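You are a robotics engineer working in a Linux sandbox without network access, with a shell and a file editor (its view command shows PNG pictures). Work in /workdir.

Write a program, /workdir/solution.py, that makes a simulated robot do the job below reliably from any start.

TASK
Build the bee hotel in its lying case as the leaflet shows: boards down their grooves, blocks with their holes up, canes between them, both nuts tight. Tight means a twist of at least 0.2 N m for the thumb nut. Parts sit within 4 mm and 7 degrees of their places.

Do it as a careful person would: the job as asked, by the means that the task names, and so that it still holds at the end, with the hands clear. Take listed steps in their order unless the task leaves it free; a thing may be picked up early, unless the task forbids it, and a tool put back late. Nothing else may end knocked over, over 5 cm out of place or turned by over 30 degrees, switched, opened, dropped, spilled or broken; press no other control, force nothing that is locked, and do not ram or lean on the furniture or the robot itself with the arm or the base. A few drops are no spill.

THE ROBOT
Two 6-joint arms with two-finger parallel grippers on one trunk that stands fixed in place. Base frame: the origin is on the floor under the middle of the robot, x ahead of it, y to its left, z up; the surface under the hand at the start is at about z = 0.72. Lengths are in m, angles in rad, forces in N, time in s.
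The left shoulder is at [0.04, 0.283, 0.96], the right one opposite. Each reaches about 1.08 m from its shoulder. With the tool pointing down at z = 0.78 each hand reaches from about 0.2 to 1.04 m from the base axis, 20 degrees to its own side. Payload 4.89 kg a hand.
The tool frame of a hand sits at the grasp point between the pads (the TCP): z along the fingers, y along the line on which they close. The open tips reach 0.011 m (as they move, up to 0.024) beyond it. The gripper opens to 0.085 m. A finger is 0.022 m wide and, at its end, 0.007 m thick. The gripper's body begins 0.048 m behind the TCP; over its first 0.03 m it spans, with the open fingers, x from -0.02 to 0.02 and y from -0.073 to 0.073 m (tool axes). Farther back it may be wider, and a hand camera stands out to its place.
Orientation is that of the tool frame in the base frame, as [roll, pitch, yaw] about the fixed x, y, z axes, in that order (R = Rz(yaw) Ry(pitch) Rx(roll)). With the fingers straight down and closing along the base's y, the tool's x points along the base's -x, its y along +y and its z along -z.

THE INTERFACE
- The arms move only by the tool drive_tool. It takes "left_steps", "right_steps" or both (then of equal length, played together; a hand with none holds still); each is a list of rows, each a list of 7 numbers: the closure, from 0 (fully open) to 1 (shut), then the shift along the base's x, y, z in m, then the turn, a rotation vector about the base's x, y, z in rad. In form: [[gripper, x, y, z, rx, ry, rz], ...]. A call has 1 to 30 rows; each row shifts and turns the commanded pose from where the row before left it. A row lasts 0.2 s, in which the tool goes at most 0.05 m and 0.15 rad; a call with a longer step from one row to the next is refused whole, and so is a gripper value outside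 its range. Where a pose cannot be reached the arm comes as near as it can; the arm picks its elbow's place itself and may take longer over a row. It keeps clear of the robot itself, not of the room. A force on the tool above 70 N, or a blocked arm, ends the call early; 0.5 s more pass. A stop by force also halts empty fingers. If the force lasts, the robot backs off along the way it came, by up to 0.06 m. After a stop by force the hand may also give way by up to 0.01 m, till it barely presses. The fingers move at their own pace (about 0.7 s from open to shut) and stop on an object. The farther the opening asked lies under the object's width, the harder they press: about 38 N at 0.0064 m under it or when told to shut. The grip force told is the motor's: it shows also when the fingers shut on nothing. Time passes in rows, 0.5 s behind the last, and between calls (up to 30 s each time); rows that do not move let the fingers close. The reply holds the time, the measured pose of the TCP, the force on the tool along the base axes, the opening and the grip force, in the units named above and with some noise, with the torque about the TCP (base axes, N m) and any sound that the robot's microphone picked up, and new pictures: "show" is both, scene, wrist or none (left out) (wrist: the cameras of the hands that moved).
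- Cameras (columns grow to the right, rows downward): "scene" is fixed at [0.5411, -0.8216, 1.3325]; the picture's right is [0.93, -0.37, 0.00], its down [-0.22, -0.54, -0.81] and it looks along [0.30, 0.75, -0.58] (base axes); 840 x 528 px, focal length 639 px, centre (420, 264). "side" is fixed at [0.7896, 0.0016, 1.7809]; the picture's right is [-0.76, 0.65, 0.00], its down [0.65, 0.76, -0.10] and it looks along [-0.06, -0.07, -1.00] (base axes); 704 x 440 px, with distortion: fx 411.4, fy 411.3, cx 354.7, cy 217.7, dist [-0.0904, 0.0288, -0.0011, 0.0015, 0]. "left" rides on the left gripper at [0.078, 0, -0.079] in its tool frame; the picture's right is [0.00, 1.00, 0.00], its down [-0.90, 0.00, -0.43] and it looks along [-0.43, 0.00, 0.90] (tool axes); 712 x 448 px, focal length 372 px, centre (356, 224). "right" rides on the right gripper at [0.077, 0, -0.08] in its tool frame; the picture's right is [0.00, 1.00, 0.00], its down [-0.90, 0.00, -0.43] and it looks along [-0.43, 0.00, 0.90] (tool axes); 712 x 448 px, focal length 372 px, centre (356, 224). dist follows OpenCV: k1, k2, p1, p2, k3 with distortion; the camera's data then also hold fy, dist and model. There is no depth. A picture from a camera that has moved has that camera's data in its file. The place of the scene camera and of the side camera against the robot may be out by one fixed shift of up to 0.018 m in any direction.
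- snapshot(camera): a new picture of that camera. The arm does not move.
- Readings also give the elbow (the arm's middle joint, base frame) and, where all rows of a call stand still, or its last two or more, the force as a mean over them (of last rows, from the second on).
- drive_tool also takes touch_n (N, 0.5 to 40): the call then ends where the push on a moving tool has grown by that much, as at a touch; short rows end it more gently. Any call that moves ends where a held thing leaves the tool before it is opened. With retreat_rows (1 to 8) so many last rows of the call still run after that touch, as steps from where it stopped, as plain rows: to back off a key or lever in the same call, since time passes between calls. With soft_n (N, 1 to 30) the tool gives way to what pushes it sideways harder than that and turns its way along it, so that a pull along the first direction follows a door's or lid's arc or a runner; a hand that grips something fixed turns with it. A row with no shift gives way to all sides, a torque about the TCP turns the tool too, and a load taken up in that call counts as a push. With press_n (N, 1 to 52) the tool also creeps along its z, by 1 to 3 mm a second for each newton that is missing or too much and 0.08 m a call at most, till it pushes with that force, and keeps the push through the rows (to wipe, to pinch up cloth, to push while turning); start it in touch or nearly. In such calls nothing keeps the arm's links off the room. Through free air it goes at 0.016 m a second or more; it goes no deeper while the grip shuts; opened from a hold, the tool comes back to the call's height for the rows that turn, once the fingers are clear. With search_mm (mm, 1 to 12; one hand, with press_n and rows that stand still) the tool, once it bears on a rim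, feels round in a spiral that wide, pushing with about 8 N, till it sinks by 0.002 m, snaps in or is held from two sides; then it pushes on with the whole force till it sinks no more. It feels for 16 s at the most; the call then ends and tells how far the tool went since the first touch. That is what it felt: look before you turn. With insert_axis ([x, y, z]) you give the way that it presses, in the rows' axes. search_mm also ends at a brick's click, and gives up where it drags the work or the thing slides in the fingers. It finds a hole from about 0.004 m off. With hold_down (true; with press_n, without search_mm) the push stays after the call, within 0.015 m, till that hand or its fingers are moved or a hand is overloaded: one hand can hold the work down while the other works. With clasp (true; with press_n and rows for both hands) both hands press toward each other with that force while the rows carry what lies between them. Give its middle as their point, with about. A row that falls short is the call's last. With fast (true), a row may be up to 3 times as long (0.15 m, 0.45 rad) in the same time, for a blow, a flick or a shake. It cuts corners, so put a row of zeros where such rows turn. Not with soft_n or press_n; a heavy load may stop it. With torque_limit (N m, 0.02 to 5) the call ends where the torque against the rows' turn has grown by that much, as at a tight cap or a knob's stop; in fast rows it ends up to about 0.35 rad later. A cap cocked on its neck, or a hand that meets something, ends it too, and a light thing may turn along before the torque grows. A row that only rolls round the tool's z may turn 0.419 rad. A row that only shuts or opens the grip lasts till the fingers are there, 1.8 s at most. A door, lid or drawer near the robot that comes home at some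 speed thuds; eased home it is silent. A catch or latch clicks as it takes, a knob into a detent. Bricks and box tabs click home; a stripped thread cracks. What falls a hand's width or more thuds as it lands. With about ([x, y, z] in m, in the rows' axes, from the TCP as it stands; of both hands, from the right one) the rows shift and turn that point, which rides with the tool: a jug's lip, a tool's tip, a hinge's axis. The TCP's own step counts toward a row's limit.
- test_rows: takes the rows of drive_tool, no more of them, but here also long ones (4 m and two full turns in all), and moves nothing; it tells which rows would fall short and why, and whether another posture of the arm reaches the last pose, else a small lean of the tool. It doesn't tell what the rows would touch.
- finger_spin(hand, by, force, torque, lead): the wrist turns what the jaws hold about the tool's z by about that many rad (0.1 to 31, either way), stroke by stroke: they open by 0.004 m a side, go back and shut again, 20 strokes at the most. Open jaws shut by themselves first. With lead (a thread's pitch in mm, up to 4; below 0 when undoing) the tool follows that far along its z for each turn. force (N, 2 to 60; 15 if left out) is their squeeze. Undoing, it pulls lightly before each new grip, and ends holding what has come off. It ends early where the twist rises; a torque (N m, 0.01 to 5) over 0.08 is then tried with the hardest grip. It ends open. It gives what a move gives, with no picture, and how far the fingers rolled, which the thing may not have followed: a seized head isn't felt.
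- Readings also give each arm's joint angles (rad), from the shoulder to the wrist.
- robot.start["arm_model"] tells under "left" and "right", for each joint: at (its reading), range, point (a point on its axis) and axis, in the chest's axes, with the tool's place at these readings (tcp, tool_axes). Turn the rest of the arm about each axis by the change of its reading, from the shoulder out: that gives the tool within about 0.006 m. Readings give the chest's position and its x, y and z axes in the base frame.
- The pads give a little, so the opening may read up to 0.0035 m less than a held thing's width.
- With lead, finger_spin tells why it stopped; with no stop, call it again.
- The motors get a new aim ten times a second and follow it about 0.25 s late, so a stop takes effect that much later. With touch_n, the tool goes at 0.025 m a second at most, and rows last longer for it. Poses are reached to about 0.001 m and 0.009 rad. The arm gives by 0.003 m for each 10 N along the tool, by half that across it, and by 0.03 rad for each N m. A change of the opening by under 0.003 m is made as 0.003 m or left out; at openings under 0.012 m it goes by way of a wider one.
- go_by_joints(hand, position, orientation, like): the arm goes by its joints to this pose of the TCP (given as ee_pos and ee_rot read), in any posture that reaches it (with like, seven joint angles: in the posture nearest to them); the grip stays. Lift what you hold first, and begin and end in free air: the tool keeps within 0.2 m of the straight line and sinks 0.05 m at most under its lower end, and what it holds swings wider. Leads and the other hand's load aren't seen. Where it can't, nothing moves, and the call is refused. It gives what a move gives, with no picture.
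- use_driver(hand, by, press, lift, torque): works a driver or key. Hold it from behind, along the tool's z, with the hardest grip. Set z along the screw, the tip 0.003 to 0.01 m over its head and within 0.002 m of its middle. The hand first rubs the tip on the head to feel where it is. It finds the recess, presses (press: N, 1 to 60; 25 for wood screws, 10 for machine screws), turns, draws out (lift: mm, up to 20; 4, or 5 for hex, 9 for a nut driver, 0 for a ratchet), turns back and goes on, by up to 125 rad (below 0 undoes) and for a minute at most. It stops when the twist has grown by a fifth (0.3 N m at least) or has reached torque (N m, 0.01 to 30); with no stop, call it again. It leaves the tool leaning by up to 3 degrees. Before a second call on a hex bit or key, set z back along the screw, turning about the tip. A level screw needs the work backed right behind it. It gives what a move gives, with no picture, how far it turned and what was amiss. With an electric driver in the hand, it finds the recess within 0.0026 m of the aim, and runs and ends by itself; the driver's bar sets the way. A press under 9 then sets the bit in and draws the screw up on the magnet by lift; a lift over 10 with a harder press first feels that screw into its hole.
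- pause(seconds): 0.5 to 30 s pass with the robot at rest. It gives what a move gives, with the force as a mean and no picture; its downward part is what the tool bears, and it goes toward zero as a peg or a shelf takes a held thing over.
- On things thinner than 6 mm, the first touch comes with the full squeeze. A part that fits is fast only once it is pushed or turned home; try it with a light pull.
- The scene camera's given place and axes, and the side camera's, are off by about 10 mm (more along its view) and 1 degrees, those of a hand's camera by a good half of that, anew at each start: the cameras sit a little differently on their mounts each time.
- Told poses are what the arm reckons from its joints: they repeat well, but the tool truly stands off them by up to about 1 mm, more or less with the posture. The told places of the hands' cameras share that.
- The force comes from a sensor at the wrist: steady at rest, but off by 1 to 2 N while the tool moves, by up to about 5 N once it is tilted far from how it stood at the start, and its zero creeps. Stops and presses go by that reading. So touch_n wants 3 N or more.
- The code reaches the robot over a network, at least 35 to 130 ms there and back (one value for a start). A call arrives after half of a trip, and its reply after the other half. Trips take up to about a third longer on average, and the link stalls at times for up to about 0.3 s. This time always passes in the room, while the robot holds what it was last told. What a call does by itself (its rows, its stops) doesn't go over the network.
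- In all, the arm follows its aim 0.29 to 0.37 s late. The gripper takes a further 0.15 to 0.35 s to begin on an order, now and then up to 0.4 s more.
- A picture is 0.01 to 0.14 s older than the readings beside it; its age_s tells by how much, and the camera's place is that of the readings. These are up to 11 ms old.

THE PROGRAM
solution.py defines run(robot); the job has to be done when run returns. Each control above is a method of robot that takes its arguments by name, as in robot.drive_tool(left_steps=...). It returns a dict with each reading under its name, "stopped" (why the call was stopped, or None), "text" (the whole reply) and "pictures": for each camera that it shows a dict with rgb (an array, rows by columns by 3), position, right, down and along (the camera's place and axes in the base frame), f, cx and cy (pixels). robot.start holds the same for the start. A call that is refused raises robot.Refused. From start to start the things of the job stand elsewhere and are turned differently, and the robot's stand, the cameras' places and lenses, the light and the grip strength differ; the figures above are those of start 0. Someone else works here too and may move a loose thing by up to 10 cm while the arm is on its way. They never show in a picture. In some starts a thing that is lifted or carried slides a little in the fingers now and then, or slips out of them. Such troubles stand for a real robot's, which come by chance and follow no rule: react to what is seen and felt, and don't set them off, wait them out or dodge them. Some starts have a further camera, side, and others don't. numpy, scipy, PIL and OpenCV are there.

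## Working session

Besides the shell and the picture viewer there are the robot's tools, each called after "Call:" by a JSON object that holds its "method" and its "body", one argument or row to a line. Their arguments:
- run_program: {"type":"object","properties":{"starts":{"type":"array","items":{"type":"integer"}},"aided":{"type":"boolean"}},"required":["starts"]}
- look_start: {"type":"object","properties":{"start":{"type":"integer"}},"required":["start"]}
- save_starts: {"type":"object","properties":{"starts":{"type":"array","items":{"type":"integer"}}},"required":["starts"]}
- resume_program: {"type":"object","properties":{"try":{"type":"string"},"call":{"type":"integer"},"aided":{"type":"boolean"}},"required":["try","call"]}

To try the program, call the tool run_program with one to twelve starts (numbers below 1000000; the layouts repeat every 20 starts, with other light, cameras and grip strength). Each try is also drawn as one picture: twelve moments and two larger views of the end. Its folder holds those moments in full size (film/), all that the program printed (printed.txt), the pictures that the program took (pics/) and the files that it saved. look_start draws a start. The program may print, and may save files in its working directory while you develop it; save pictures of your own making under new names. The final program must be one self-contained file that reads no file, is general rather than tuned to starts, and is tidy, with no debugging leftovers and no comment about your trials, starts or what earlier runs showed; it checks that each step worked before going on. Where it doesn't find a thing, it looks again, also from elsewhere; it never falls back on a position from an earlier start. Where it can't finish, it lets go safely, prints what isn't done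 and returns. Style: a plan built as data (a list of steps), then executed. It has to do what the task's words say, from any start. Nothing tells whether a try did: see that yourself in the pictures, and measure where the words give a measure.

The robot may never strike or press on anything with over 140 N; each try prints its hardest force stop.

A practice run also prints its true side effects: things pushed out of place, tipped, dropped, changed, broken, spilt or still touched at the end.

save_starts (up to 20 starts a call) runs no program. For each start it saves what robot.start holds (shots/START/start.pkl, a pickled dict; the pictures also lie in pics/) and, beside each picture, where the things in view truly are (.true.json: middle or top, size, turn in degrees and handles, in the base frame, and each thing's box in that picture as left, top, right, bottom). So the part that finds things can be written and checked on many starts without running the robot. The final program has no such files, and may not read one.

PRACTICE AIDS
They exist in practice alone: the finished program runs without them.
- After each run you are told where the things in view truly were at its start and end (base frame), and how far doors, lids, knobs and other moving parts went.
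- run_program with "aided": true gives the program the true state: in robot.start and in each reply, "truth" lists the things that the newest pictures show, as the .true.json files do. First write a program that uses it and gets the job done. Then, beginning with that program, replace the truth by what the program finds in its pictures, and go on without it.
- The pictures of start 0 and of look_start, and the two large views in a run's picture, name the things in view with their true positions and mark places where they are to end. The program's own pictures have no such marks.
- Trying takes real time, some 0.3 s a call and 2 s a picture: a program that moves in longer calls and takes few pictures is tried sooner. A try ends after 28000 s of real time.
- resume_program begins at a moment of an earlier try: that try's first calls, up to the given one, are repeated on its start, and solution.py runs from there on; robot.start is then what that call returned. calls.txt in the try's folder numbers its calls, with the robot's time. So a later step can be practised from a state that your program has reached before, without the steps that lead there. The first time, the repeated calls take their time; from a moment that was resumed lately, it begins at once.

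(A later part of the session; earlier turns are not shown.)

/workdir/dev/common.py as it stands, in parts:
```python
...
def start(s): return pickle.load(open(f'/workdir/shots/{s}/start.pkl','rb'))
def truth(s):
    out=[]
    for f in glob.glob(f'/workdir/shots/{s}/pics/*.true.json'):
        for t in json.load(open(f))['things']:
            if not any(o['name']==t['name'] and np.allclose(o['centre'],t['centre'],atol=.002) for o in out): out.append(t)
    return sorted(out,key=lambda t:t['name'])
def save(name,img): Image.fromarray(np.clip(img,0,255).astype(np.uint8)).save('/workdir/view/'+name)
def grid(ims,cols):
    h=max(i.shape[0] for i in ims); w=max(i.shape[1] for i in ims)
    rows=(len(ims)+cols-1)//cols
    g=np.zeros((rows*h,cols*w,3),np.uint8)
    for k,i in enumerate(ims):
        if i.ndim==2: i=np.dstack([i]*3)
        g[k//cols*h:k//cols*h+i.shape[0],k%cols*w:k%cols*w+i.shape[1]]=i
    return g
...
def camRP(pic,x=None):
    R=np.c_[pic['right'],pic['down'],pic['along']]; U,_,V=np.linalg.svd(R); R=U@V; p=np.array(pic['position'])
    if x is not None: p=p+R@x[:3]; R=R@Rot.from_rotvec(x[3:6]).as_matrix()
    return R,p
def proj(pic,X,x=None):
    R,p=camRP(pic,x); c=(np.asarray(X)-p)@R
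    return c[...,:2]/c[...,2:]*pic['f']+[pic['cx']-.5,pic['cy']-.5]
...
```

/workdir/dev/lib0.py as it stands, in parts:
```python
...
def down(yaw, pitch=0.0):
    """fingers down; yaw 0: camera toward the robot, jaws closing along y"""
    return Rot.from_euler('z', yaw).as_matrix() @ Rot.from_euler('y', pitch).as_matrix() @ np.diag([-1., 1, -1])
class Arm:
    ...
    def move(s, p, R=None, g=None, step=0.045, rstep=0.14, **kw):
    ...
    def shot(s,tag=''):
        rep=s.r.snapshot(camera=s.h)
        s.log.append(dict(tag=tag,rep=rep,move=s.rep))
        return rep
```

View /workdir/runs/004_start134/film.png

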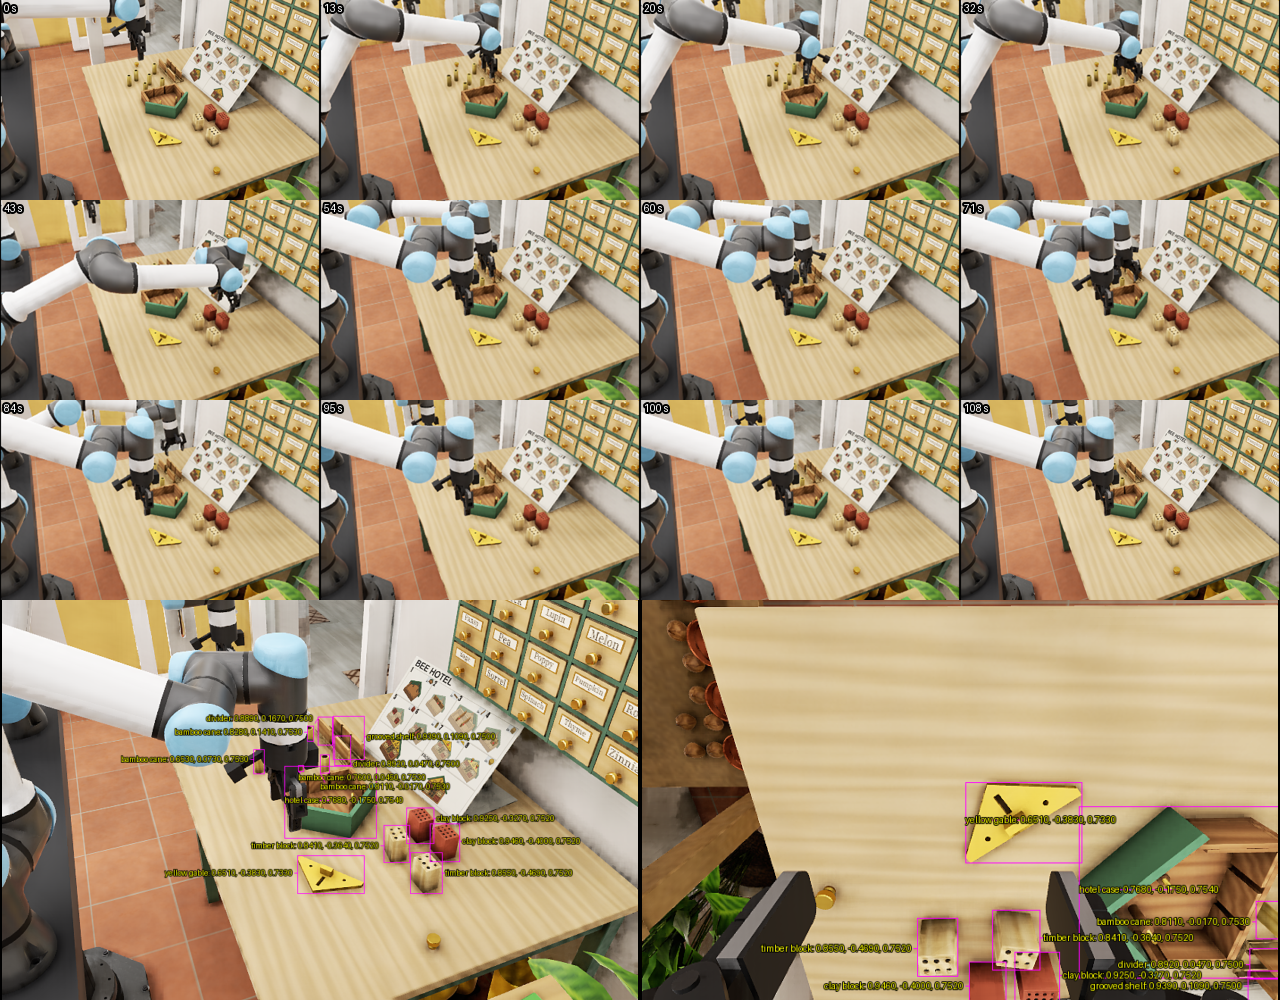

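```bash
cd /workdir/dev; head -2 ../runs/004_start23/calls.txt;  head -2 ../runs/004_start44/calls.txt; python3 -c "
from common import *
save('a.png',grid([start(3)['pictures']['side']['rgb'],start(12)['pictures']['side']['rgb'],start(11)['pictures']['side']['rgb'],cv2.resize(start(8)['pictures']['scene']['rgb'],(704,440))],2))
for s,c in ((3,'side'),(12,'side'),(11,'side'),(8,'scene')): print(start(s)['pictures'][c]['position'])
"
```

```text
1 1.6 s drive_tool
2 3.2 s drive_tool
1 1.6 s drive_tool
2 3.4 s drive_tool
[ 0.4543 -0.0162  1.7687]
[ 0.2462 -0.2494  2.1261]
[ 0.1686 -0.8029  2.2283]
[ 0.8857 -0.6364  1.6159]
```

View /workdir/view/a.png

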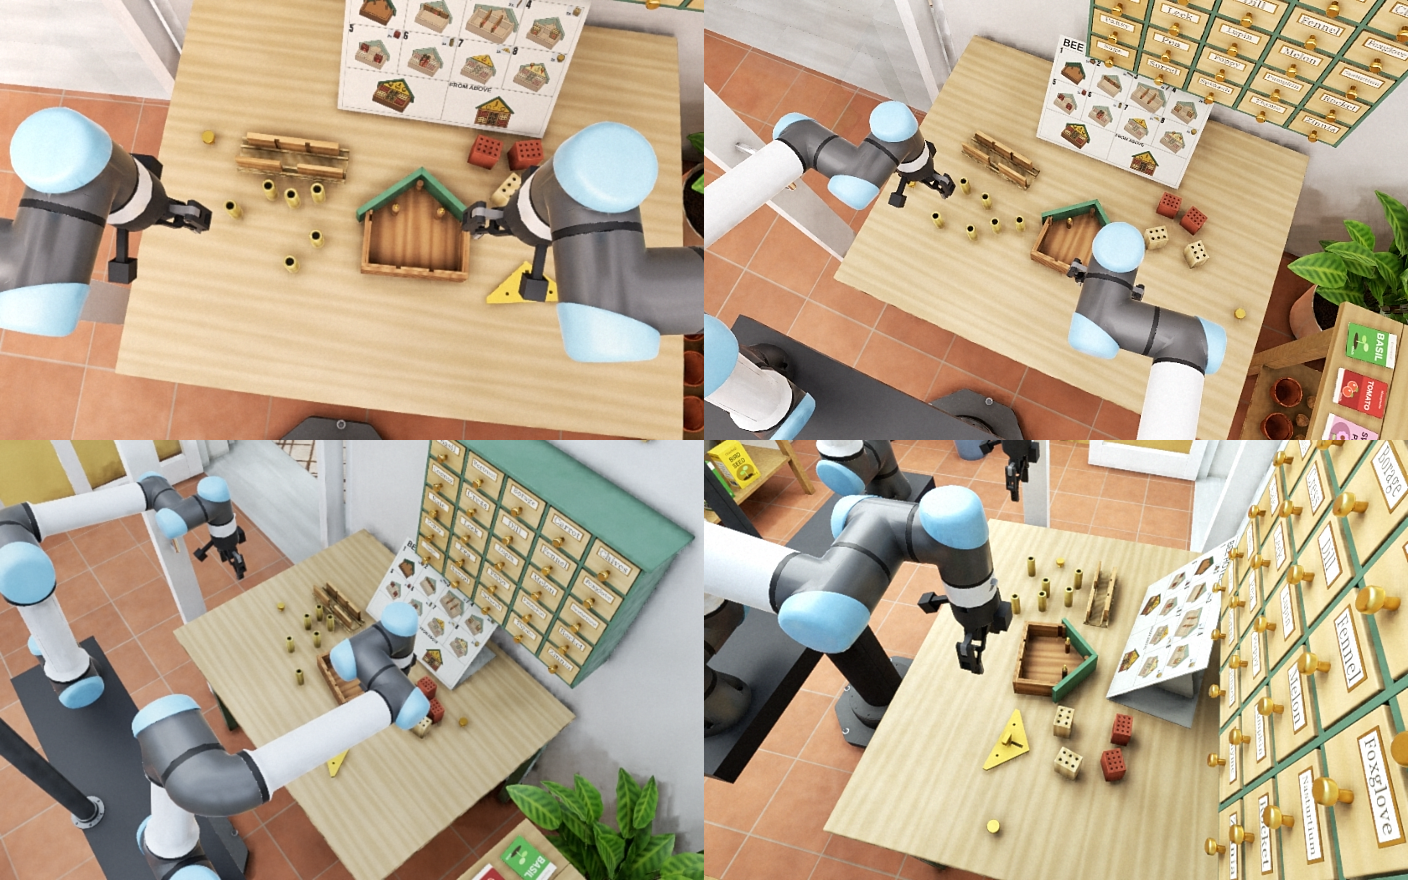

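```bash
cd /workdir
cat dev/lib0.py > solution.py; cat >> solution.py <<'E'
def run(robot):
    R=Arm(robot,'right'); L=Arm(robot,'left')
    R.move([.5,-.5,1.0],down(0))
    L.move([.55,.15,1.0],down(0))
    for x,y,t in ((.45,.15,.5),(.75,.12,.5),(.45,.15,1.2),(.75,.12,1.2)):
        L.move([x,y,1.0],Rot.from_euler('x',t*.6).as_matrix()@down(np.pi/2,-t*.4)); L.shot('door')
    L.move([.7,.1,1.0],down(0,-.9)); L.shot('cab'); L.move([.7,-.1,1.05],down(0,-.9)); L.shot('cab')
    L.move([.78,-.08,.9],down(0))
    out=[]
    def rows(tag,rr,**kw):
        r=robot.drive_tool(left_steps=[[0,*x,0,0,0] for x in rr],**kw); out.append((tag,r['t'],r['left_ee_pos'],r['left_ee_rot'],r['left_joint angles'],r['left_force']))
    Z=(0,0,0)
    for k in range(6): rows('still',[Z])
    for k in range(10): rows('dither',[(0,0,.005),(0,0,-.005),Z])
    for k in range(10): rows('x+.2',[(.0002,0,.005),(0,0,-.005),Z])
    for k in range(10): rows('x-.2',[(-.0002,0,.005),(0,0,-.005),Z])
    for k in range(10): rows('y+.2',[(0,.0002,.005),(0,0,-.005),Z])
    for k in range(10): rows('y-.2',[(0,-.0002,.005),(0,0,-.005),Z])
    for k in range(10): rows('down2',[(0,0,-.002)],touch_n=5)
    for k in range(10): rows('up.4',[(0,0,.0004)])
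    for k in range(10): rows('down4',[(0,0,-.004)])
    pickle.dump(dict(log=L.log,out=out),open('log.pkl','wb'))
E
```

```text
(no output)
```

Call:
{"method": "run_program", "body": {
  "starts": [23]
}}

```text
start 23: the program ran to its end; ended at 127 s after 101 calls; force stops 0; side effects: none; picture: runs/005_start23/film.png
truly, at the start (base frame, m): hotel case middle [0.688, -0.105, 0.754], turned -88.0 degrees; grooved shelf middle [0.815, 0.148, 0.75], turned -90.0 degrees; divider middle [0.768, 0.208, 0.75], turned -90.0 degrees; divider middle [0.767, 0.088, 0.75], turned -90.0 degrees; timber block middle [0.769, -0.274, 0.752], turned -37.0 degrees; timber block middle [0.828, -0.393, 0.752], turned -134.0 degrees; clay block middle [0.844, -0.224, 0.752], turned -102.0 degrees; clay block middle [0.848, -0.303, 0.752], turned 103.0 degrees; bamboo cane middle [0.634, 0.077, 0.753], turned -63.0 degrees; bamboo cane middle [0.722, 0.087, 0.753], turned -96.0 degrees; bamboo cane middle [0.582, 0.118, 0.753], turned -78.0 degrees; bamboo cane middle [0.706, 0.133, 0.753], turned -76.0 degrees; bamboo cane middle [0.671, 0.242, 0.753], turned -105.0 degrees; bamboo cane middle [0.717, 0.178, 0.753], turned -86.0 degrees; yellow gable middle [0.606, -0.328, 0.733], turned -81.0 degrees; thumb nut middle [0.815, 0.322, 0.732], turned -109.0 degrees
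truly, at the end (base frame, m): hotel case middle [0.688, -0.105, 0.754], turned -88.0 degrees; grooved shelf middle [0.815, 0.148, 0.75], turned -90.0 degrees; divider middle [0.768, 0.208, 0.75], turned -90.0 degrees; divider middle [0.767, 0.088, 0.75], turned -90.0 degrees; timber block middle [0.769, -0.274, 0.752], turned -37.0 degrees; timber block middle [0.828, -0.393, 0.752], turned -134.0 degrees; clay block middle [0.844, -0.224, 0.752], turned -102.0 degrees; clay block middle [0.848, -0.303, 0.752], turned 103.0 degrees; bamboo cane middle [0.634, 0.077, 0.753], turned -63.0 degrees; bamboo cane middle [0.722, 0.087, 0.753], turned -96.0 degrees; bamboo cane middle [0.582, 0.118, 0.753], turned -78.0 degrees; bamboo cane middle [0.706, 0.133, 0.753], turned -76.0 degrees; bamboo cane middle [0.671, 0.242, 0.753], turned -105.0 degrees; bamboo cane middle [0.717, 0.178, 0.753], turned -86.0 degrees; yellow gable middle [0.606, -0.328, 0.733], turned -81.0 degrees; thumb nut middle [0.815, 0.322, 0.732], turned -109.0 degrees
```

```bash
cd /workdir/dev; python3 -c "
from common import *
D=pickle.load(open('/workdir/runs/005_start23/log.pkl','rb'))
o=D['out']; p0=np.array([.78,-.08,.9])
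import itertools
for tag,g in itertools.groupby(o,key=lambda r:r[0]):
    g=list(g); print(tag)
    for k in range(3): print('   ','xyz'[k],[round(float(r[2][k]-p0[k])*1e3,1) for r in g])
P=[list(l['rep']['pictures'].values())[0] for l in D['log']]
save('a.png',grid([p['rgb'] for p in P],2))
"
```

```text
still
    x [-0.3, -0.3, -0.3, -0.3, -0.3, -0.3]
    y [0.3, 0.3, 0.3, 0.3, 0.3, 0.3]
    z [0.4, 0.4, 0.4, 0.4, 0.4, 0.4]
dither
    x [-0.3, -0.3, -0.3, -0.2, -0.2, -0.3, -0.3, -0.3, -0.3, -0.3]
    y [0.3, 0.3, 0.3, 0.2, 0.2, 0.2, 0.2, 0.2, 0.2, 0.2]
    z [-0.2, -0.1, 0.1, -0.2, -0.1, 0.1, 0.1, 0.1, 0.2, 0.5]
x+.2
    x [-0.2, 0.5, 0.8, 0.5, 0.9, 1.0, 1.3, 1.3, 1.2, 2.3]
    y [0.1, -0.4, 0.1, 0.3, -0.3, -0.3, 0.2, 0.2, 0.2, -0.7]
    z [0.1, -0.1, 0.0, 0.3, 0.4, -0.3, 0.1, -0.4, 0.2, 0.0]
x-.2
    x [1.9, 1.8, 1.8, 1.1, 1.0, 0.9, 0.9, 0.8, 0.6, 0.7]
    y [-0.5, -0.5, -0.5, 0.0, 0.0, 0.1, 0.1, 0.1, 0.1, 0.1]
    z [-0.1, 0.0, -0.1, 0.2, -0.1, 0.3, -0.3, 0.0, 0.3, 0.0]
y+.2
    x [0.5, 0.4, 0.2, 0.5, 0.2, 0.2, 0.4, 0.3, 0.4, 0.3]
    y [0.1, 0.1, 0.2, 0.6, 0.7, 0.6, 1.8, 1.7, 1.6, 1.6]
    z [0.2, -0.1, 0.1, 0.3, 0.0, 0.1, 0.4, 0.0, 0.3, 0.2]
y-.2
    x [0.2, 0.3, 0.4, 0.3, 0.0, 0.0, 0.0, 0.6, 0.2, 0.1]
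    y [1.6, 1.5, 1.6, 1.4, 1.0, 0.9, 0.9, 0.5, 0.1, 0.1]
    z [0.2, 0.4, -0.2, 0.2, -0.2, 0.4, 0.4, 0.2, 0.7, 0.1]
down2
    x [0.0, 0.1, 0.0, -0.1, 0.0, 0.1, 0.0, -0.1, 0.1, -0.3]
    y [0.2, 0.1, 0.3, 0.2, 0.2, 0.1, 0.0, 0.2, 0.1, 0.1]
    z [-2.1, -4.4, -6.3, -8.1, -10.2, -12.3, -14.3, -16.3, -18.1, -20.4]
up.4
    x [-0.2, 0.0, 0.0, 0.1, 0.1, 0.0, 0.2, 0.1, 0.2, 0.2]
    y [0.1, -0.1, 0.0, 0.2, 0.3, 0.2, 0.2, 0.2, 0.1, 0.1]
    z [-20.3, -18.9, -18.9, -18.0, -18.0, -18.0, -16.9, -17.0, -16.1, -16.4]
down4
    x [-0.1, 0.0, -0.3, -0.1, -0.1, -0.1, -0.1, -0.3, -0.2, 0.0]
    y [0.0, 0.2, 0.2, 0.0, 0.1, -0.1, 0.0, 0.1, -0.1, -0.1]
    z [-19.9, -24.2, -28.2, -32.0, -36.4, -40.5, -44.3, -48.5, -51.6, -55.8]
```

View /workdir/view/a.png

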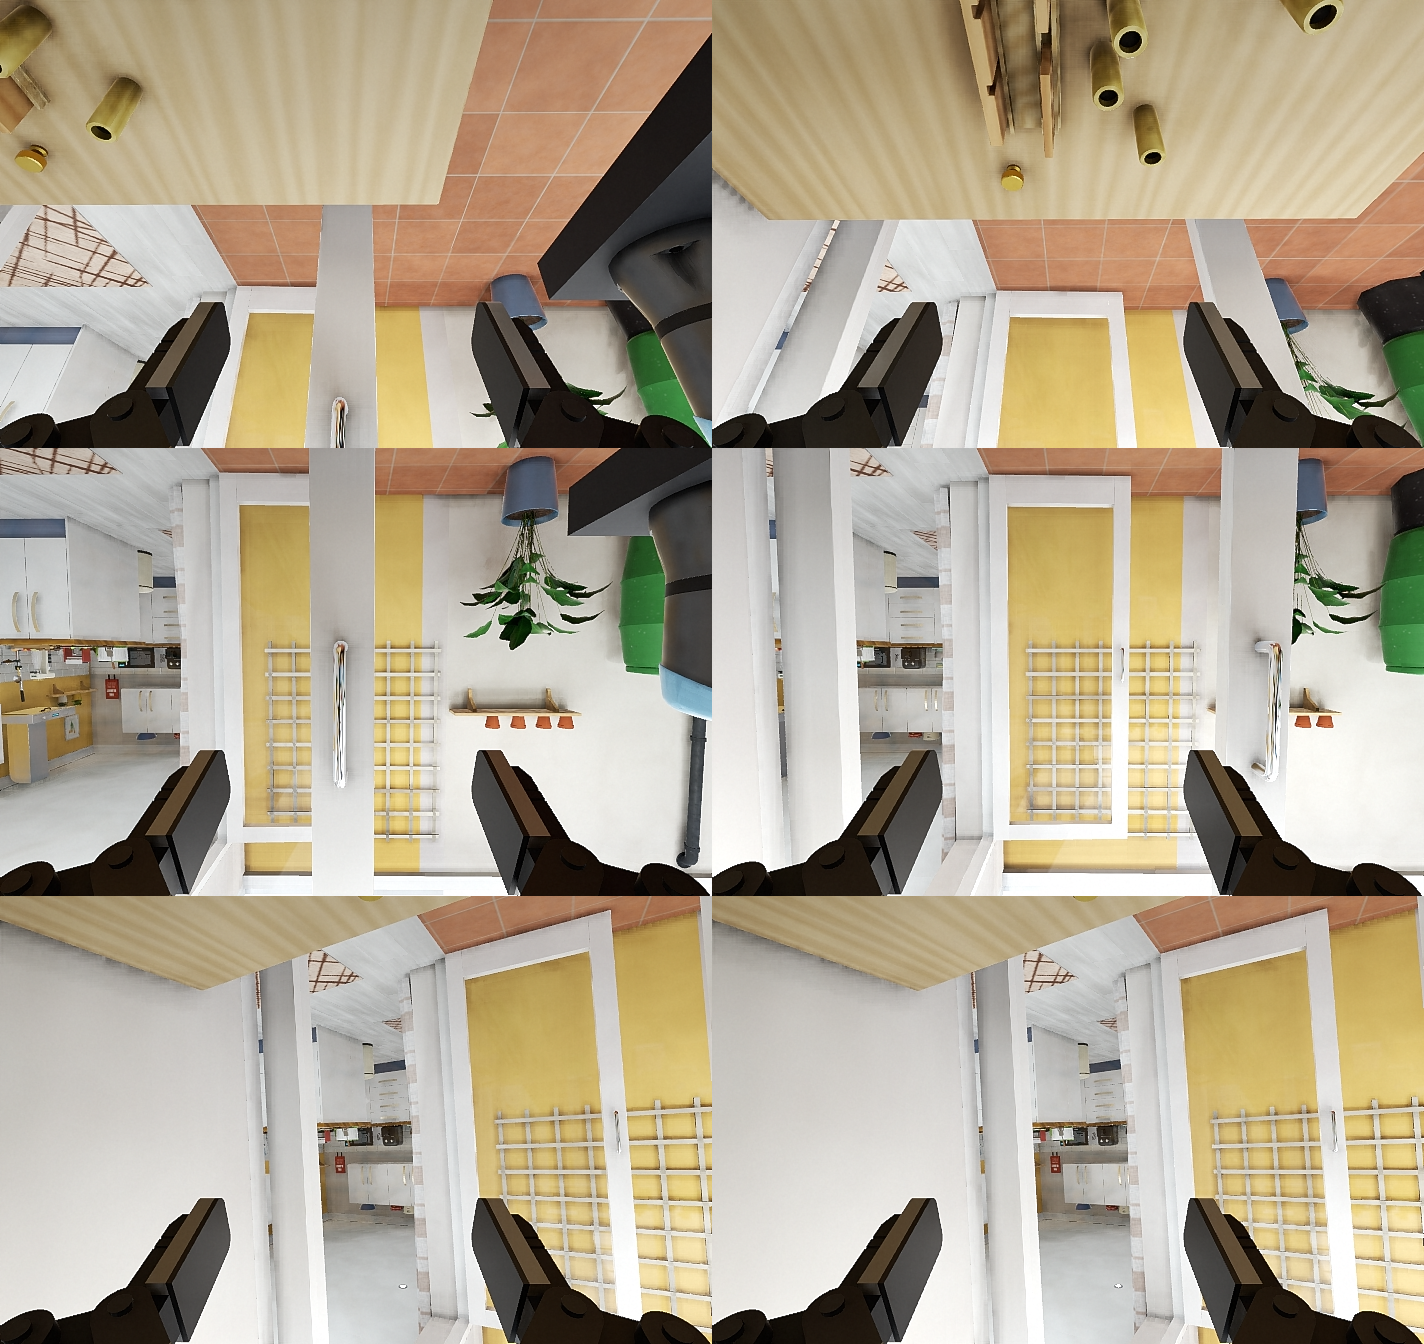

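```bash
cd /workdir/dev; python3 -c "
from common import *
D=pickle.load(open('/workdir/runs/005_start23/log.pkl','rb'))
for l in D['log'][3:]: m=l['move']; print(m['left_ee_pos'],m['left_joint angles'],m['stopped'],m['text'].split('\n')[-1][:400])
P=[list(l['rep']['pictures'].values())[0] for l in D['log']]
def tri(o):
    s=least_squares(lambda X:np.concatenate([proj(P[i],X)-uv for i,uv in o.items()]),[.5,.6,.9]); return s.x.round(3),np.abs(s.fun).max().round(1)
print('handle low',tri({2:(341,648-448),3:(1276-712,648-448)}),'high',tri({2:(341,783-448),3:(1273-712,778-448)}))
print('handle foot',tri({2:(341,648-448),3:(1260-712,646-448)}))
def hit(i,uv,z=.72):
    R,p=camRP(P[i]); d=R@[(uv[0]-356)/371.6,(uv[1]-224)/371.6,1]; return (p+d*(z-p[2])/d[2]).round(3)
print('corner front-left',hit(0,(439,203)),hit(1,(1358-712,216)),'back-left',hit(1,(768-712,219)),'front',hit(0,(492,0)))
for n,a,b in (('stile front',(375,220),(1289-712,220)),('stile back',(310,220),(1234-712,220))):
    print(n,[hit(2,a,1.2)*0][0][0:0], tri({2:a,3:b}))
"

```

```text
[0.7488, 0.1218, 0.9997] [0.496, 1.278, 0.0, 0.082, 0.482, 2.534, 2.546] None chest axes: [[1.0, 0.0, 0.0001], [0.0, 1.0, 0.0], [-0.0001, 0.0, 1.0]]
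[0.7339, 0.114, 0.9998] [0.538, 0.747, 0.0, 1.223, 1.848, 2.677, 1.644] None chest axes: [[1.0, 0.0001, 0.0], [-0.0001, 1.0, 0.0], [0.0, 0.0, 1.0]]
[0.7342, 0.1124, 0.9997] [0.539, 0.745, 0.0, 1.23, 1.868, 2.679, 1.628] None chest axes: [[1.0, 0.0, 0.0], [0.0, 1.0, 0.0], [0.0, 0.0, 1.0]]
handle low (array([0.469, 0.523, 0.962]), np.float64(0.0)) high (array([0.469, 0.517, 1.138]), np.float64(1.1))
handle foot (array([0.47 , 0.562, 0.961]), np.float64(1.1))
corner front-left [0.341 0.433 0.72 ] [0.343 0.43  0.72 ] back-left [1.172 0.435 0.72 ] front [0.345 0.18  0.72 ]
stile front [] (array([0.423, 0.569, 0.991]), np.float64(0.5))
stile back [] (array([0.512, 0.551, 0.99 ]), np.float64(0.5))
```

```bash
cd /workdir/dev; cat >> common.py <<'E'
def projd(pic,X):
    R,p=camRP(pic); c=(np.asarray(X)-p)@R; x,y=c[...,0]/c[...,2],c[...,1]/c[...,2]
    if 'dist' in pic:
        k1,k2,p1,p2,k3=pic['dist']; r=x*x+y*y; g=1+k1*r+k2*r*r+k3*r**3
        x,y=x*g+2*p1*x*y+p2*(r+2*x*x),y*g+p1*(r+2*y*y)+2*p2*x*y
    return np.stack([x*pic['f']+pic['cx'],y*pic.get('fy',pic['f'])+pic['cy']],-1)
E
python3 -c "
from common import *
D=pickle.load(open('/workdir/runs/005_start23/log.pkl','rb'))
print(D['log'][4]['move']['text'][-500:])
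ims=[]
for s in range(20):
    X,Y=np.meshgrid(np.arange(1.35,.25,-.003),np.arange(.7,-.8,-.003),indexing='ij')
    p=start(s)['pictures']['side']; uv=projd(p,np.dstack([X,Y,0*X+.72])).astype(np.float32)
    im=cv2.remap(p['rgb'],uv[...,0],uv[...,1],1)
    for y in (.5,.4,.3,0,-.7): im[::3,int((.7-y)/.003)]=(0,0,255)
    for x in (.4,1.0,1.2): im[int((1.35-x)/.003),::3]=(0,0,255)
    cv2.putText(im,str(s),(5,20),0,.7,(255,0,0),2); ims.append(im)
    print(s,[t['centre'][:2] for t in truth(s) if t['name']=='thumb nut'],start(s)['left_ee_pos'][:2],end='; ')
save('a.png',grid(ims,4))
"

```

```text
ort by 0.004 m and 0.14 rad)
right_ee_pos: [0.4999, -0.4992, 1.0002]
right_ee_rot: [-3.14, 0.002, 3.14]
right_force: [0.4, 0.4, -0.7]
right_wrist_torque: [-0.05, 0.06, -0.01]
right_finger_gap: 0.0852
right_grip_force: 0.0
right_joint angles: [-0.482, -0.093, 0.0, 2.032, 1.941, 1.571, -0.482]
right_elbow: [0.028, -0.395, 1.3831]
left joints allow a turn about the tool's z of: [0.0, -1.396]
chest position: [-0.0001, -0.0, 0.96]
chest axes: [[1.0, 0.0001, 0.0], [-0.0001, 1.0, 0.0], [0.0, 0.0, 1.0]]
0 [[0.829, 0.3]] [0.5735, 0.21]; 1 [[0.949, 0.31]] [0.5269, 0.1917]; 2 [[0.76, 0.264]] [0.6734, 0.2807]; 3 [[0.815, 0.322]] [0.5801, 0.2587]; 4 [[0.768, 0.238]] [0.528, 0.1884]; 5 [[0.696, 0.336]] [0.5264, 0.2917]; 6 [[0.762, 0.315]] [0.6614, 0.3417]; 7 [[0.735, 0.273]] [0.62, 0.2873]; 8 [[0.688, 0.297]] [0.572, 0.2968]; 9 [[0.695, 0.248]] [0.537, 0.1613]; 10 [[0.853, 0.38]] [0.6406, 0.3816]; 11 [[0.741, 0.324]] [0.5917, 0.3]; 12 [[0.657, 0.354]] [0.5866, 0.2084]; 13 [[0.781, 0.314]] [0.5901, 0.2329]; 14 [[0.758, 0.26]] [0.6698, 0.2574]; 15 [[0.83, 0.272]] [0.6868, 0.3121]; 16 [[0.811, 0.317]] [0.6163, 0.26]; 17 [[0.831, 0.258]] [0.5321, 0.1762]; 18 [[0.657, 0.303]] [0.6884, 0.3013]; 19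 [[0.813, 0.265]] [0.6673, 0.2486]; 
```

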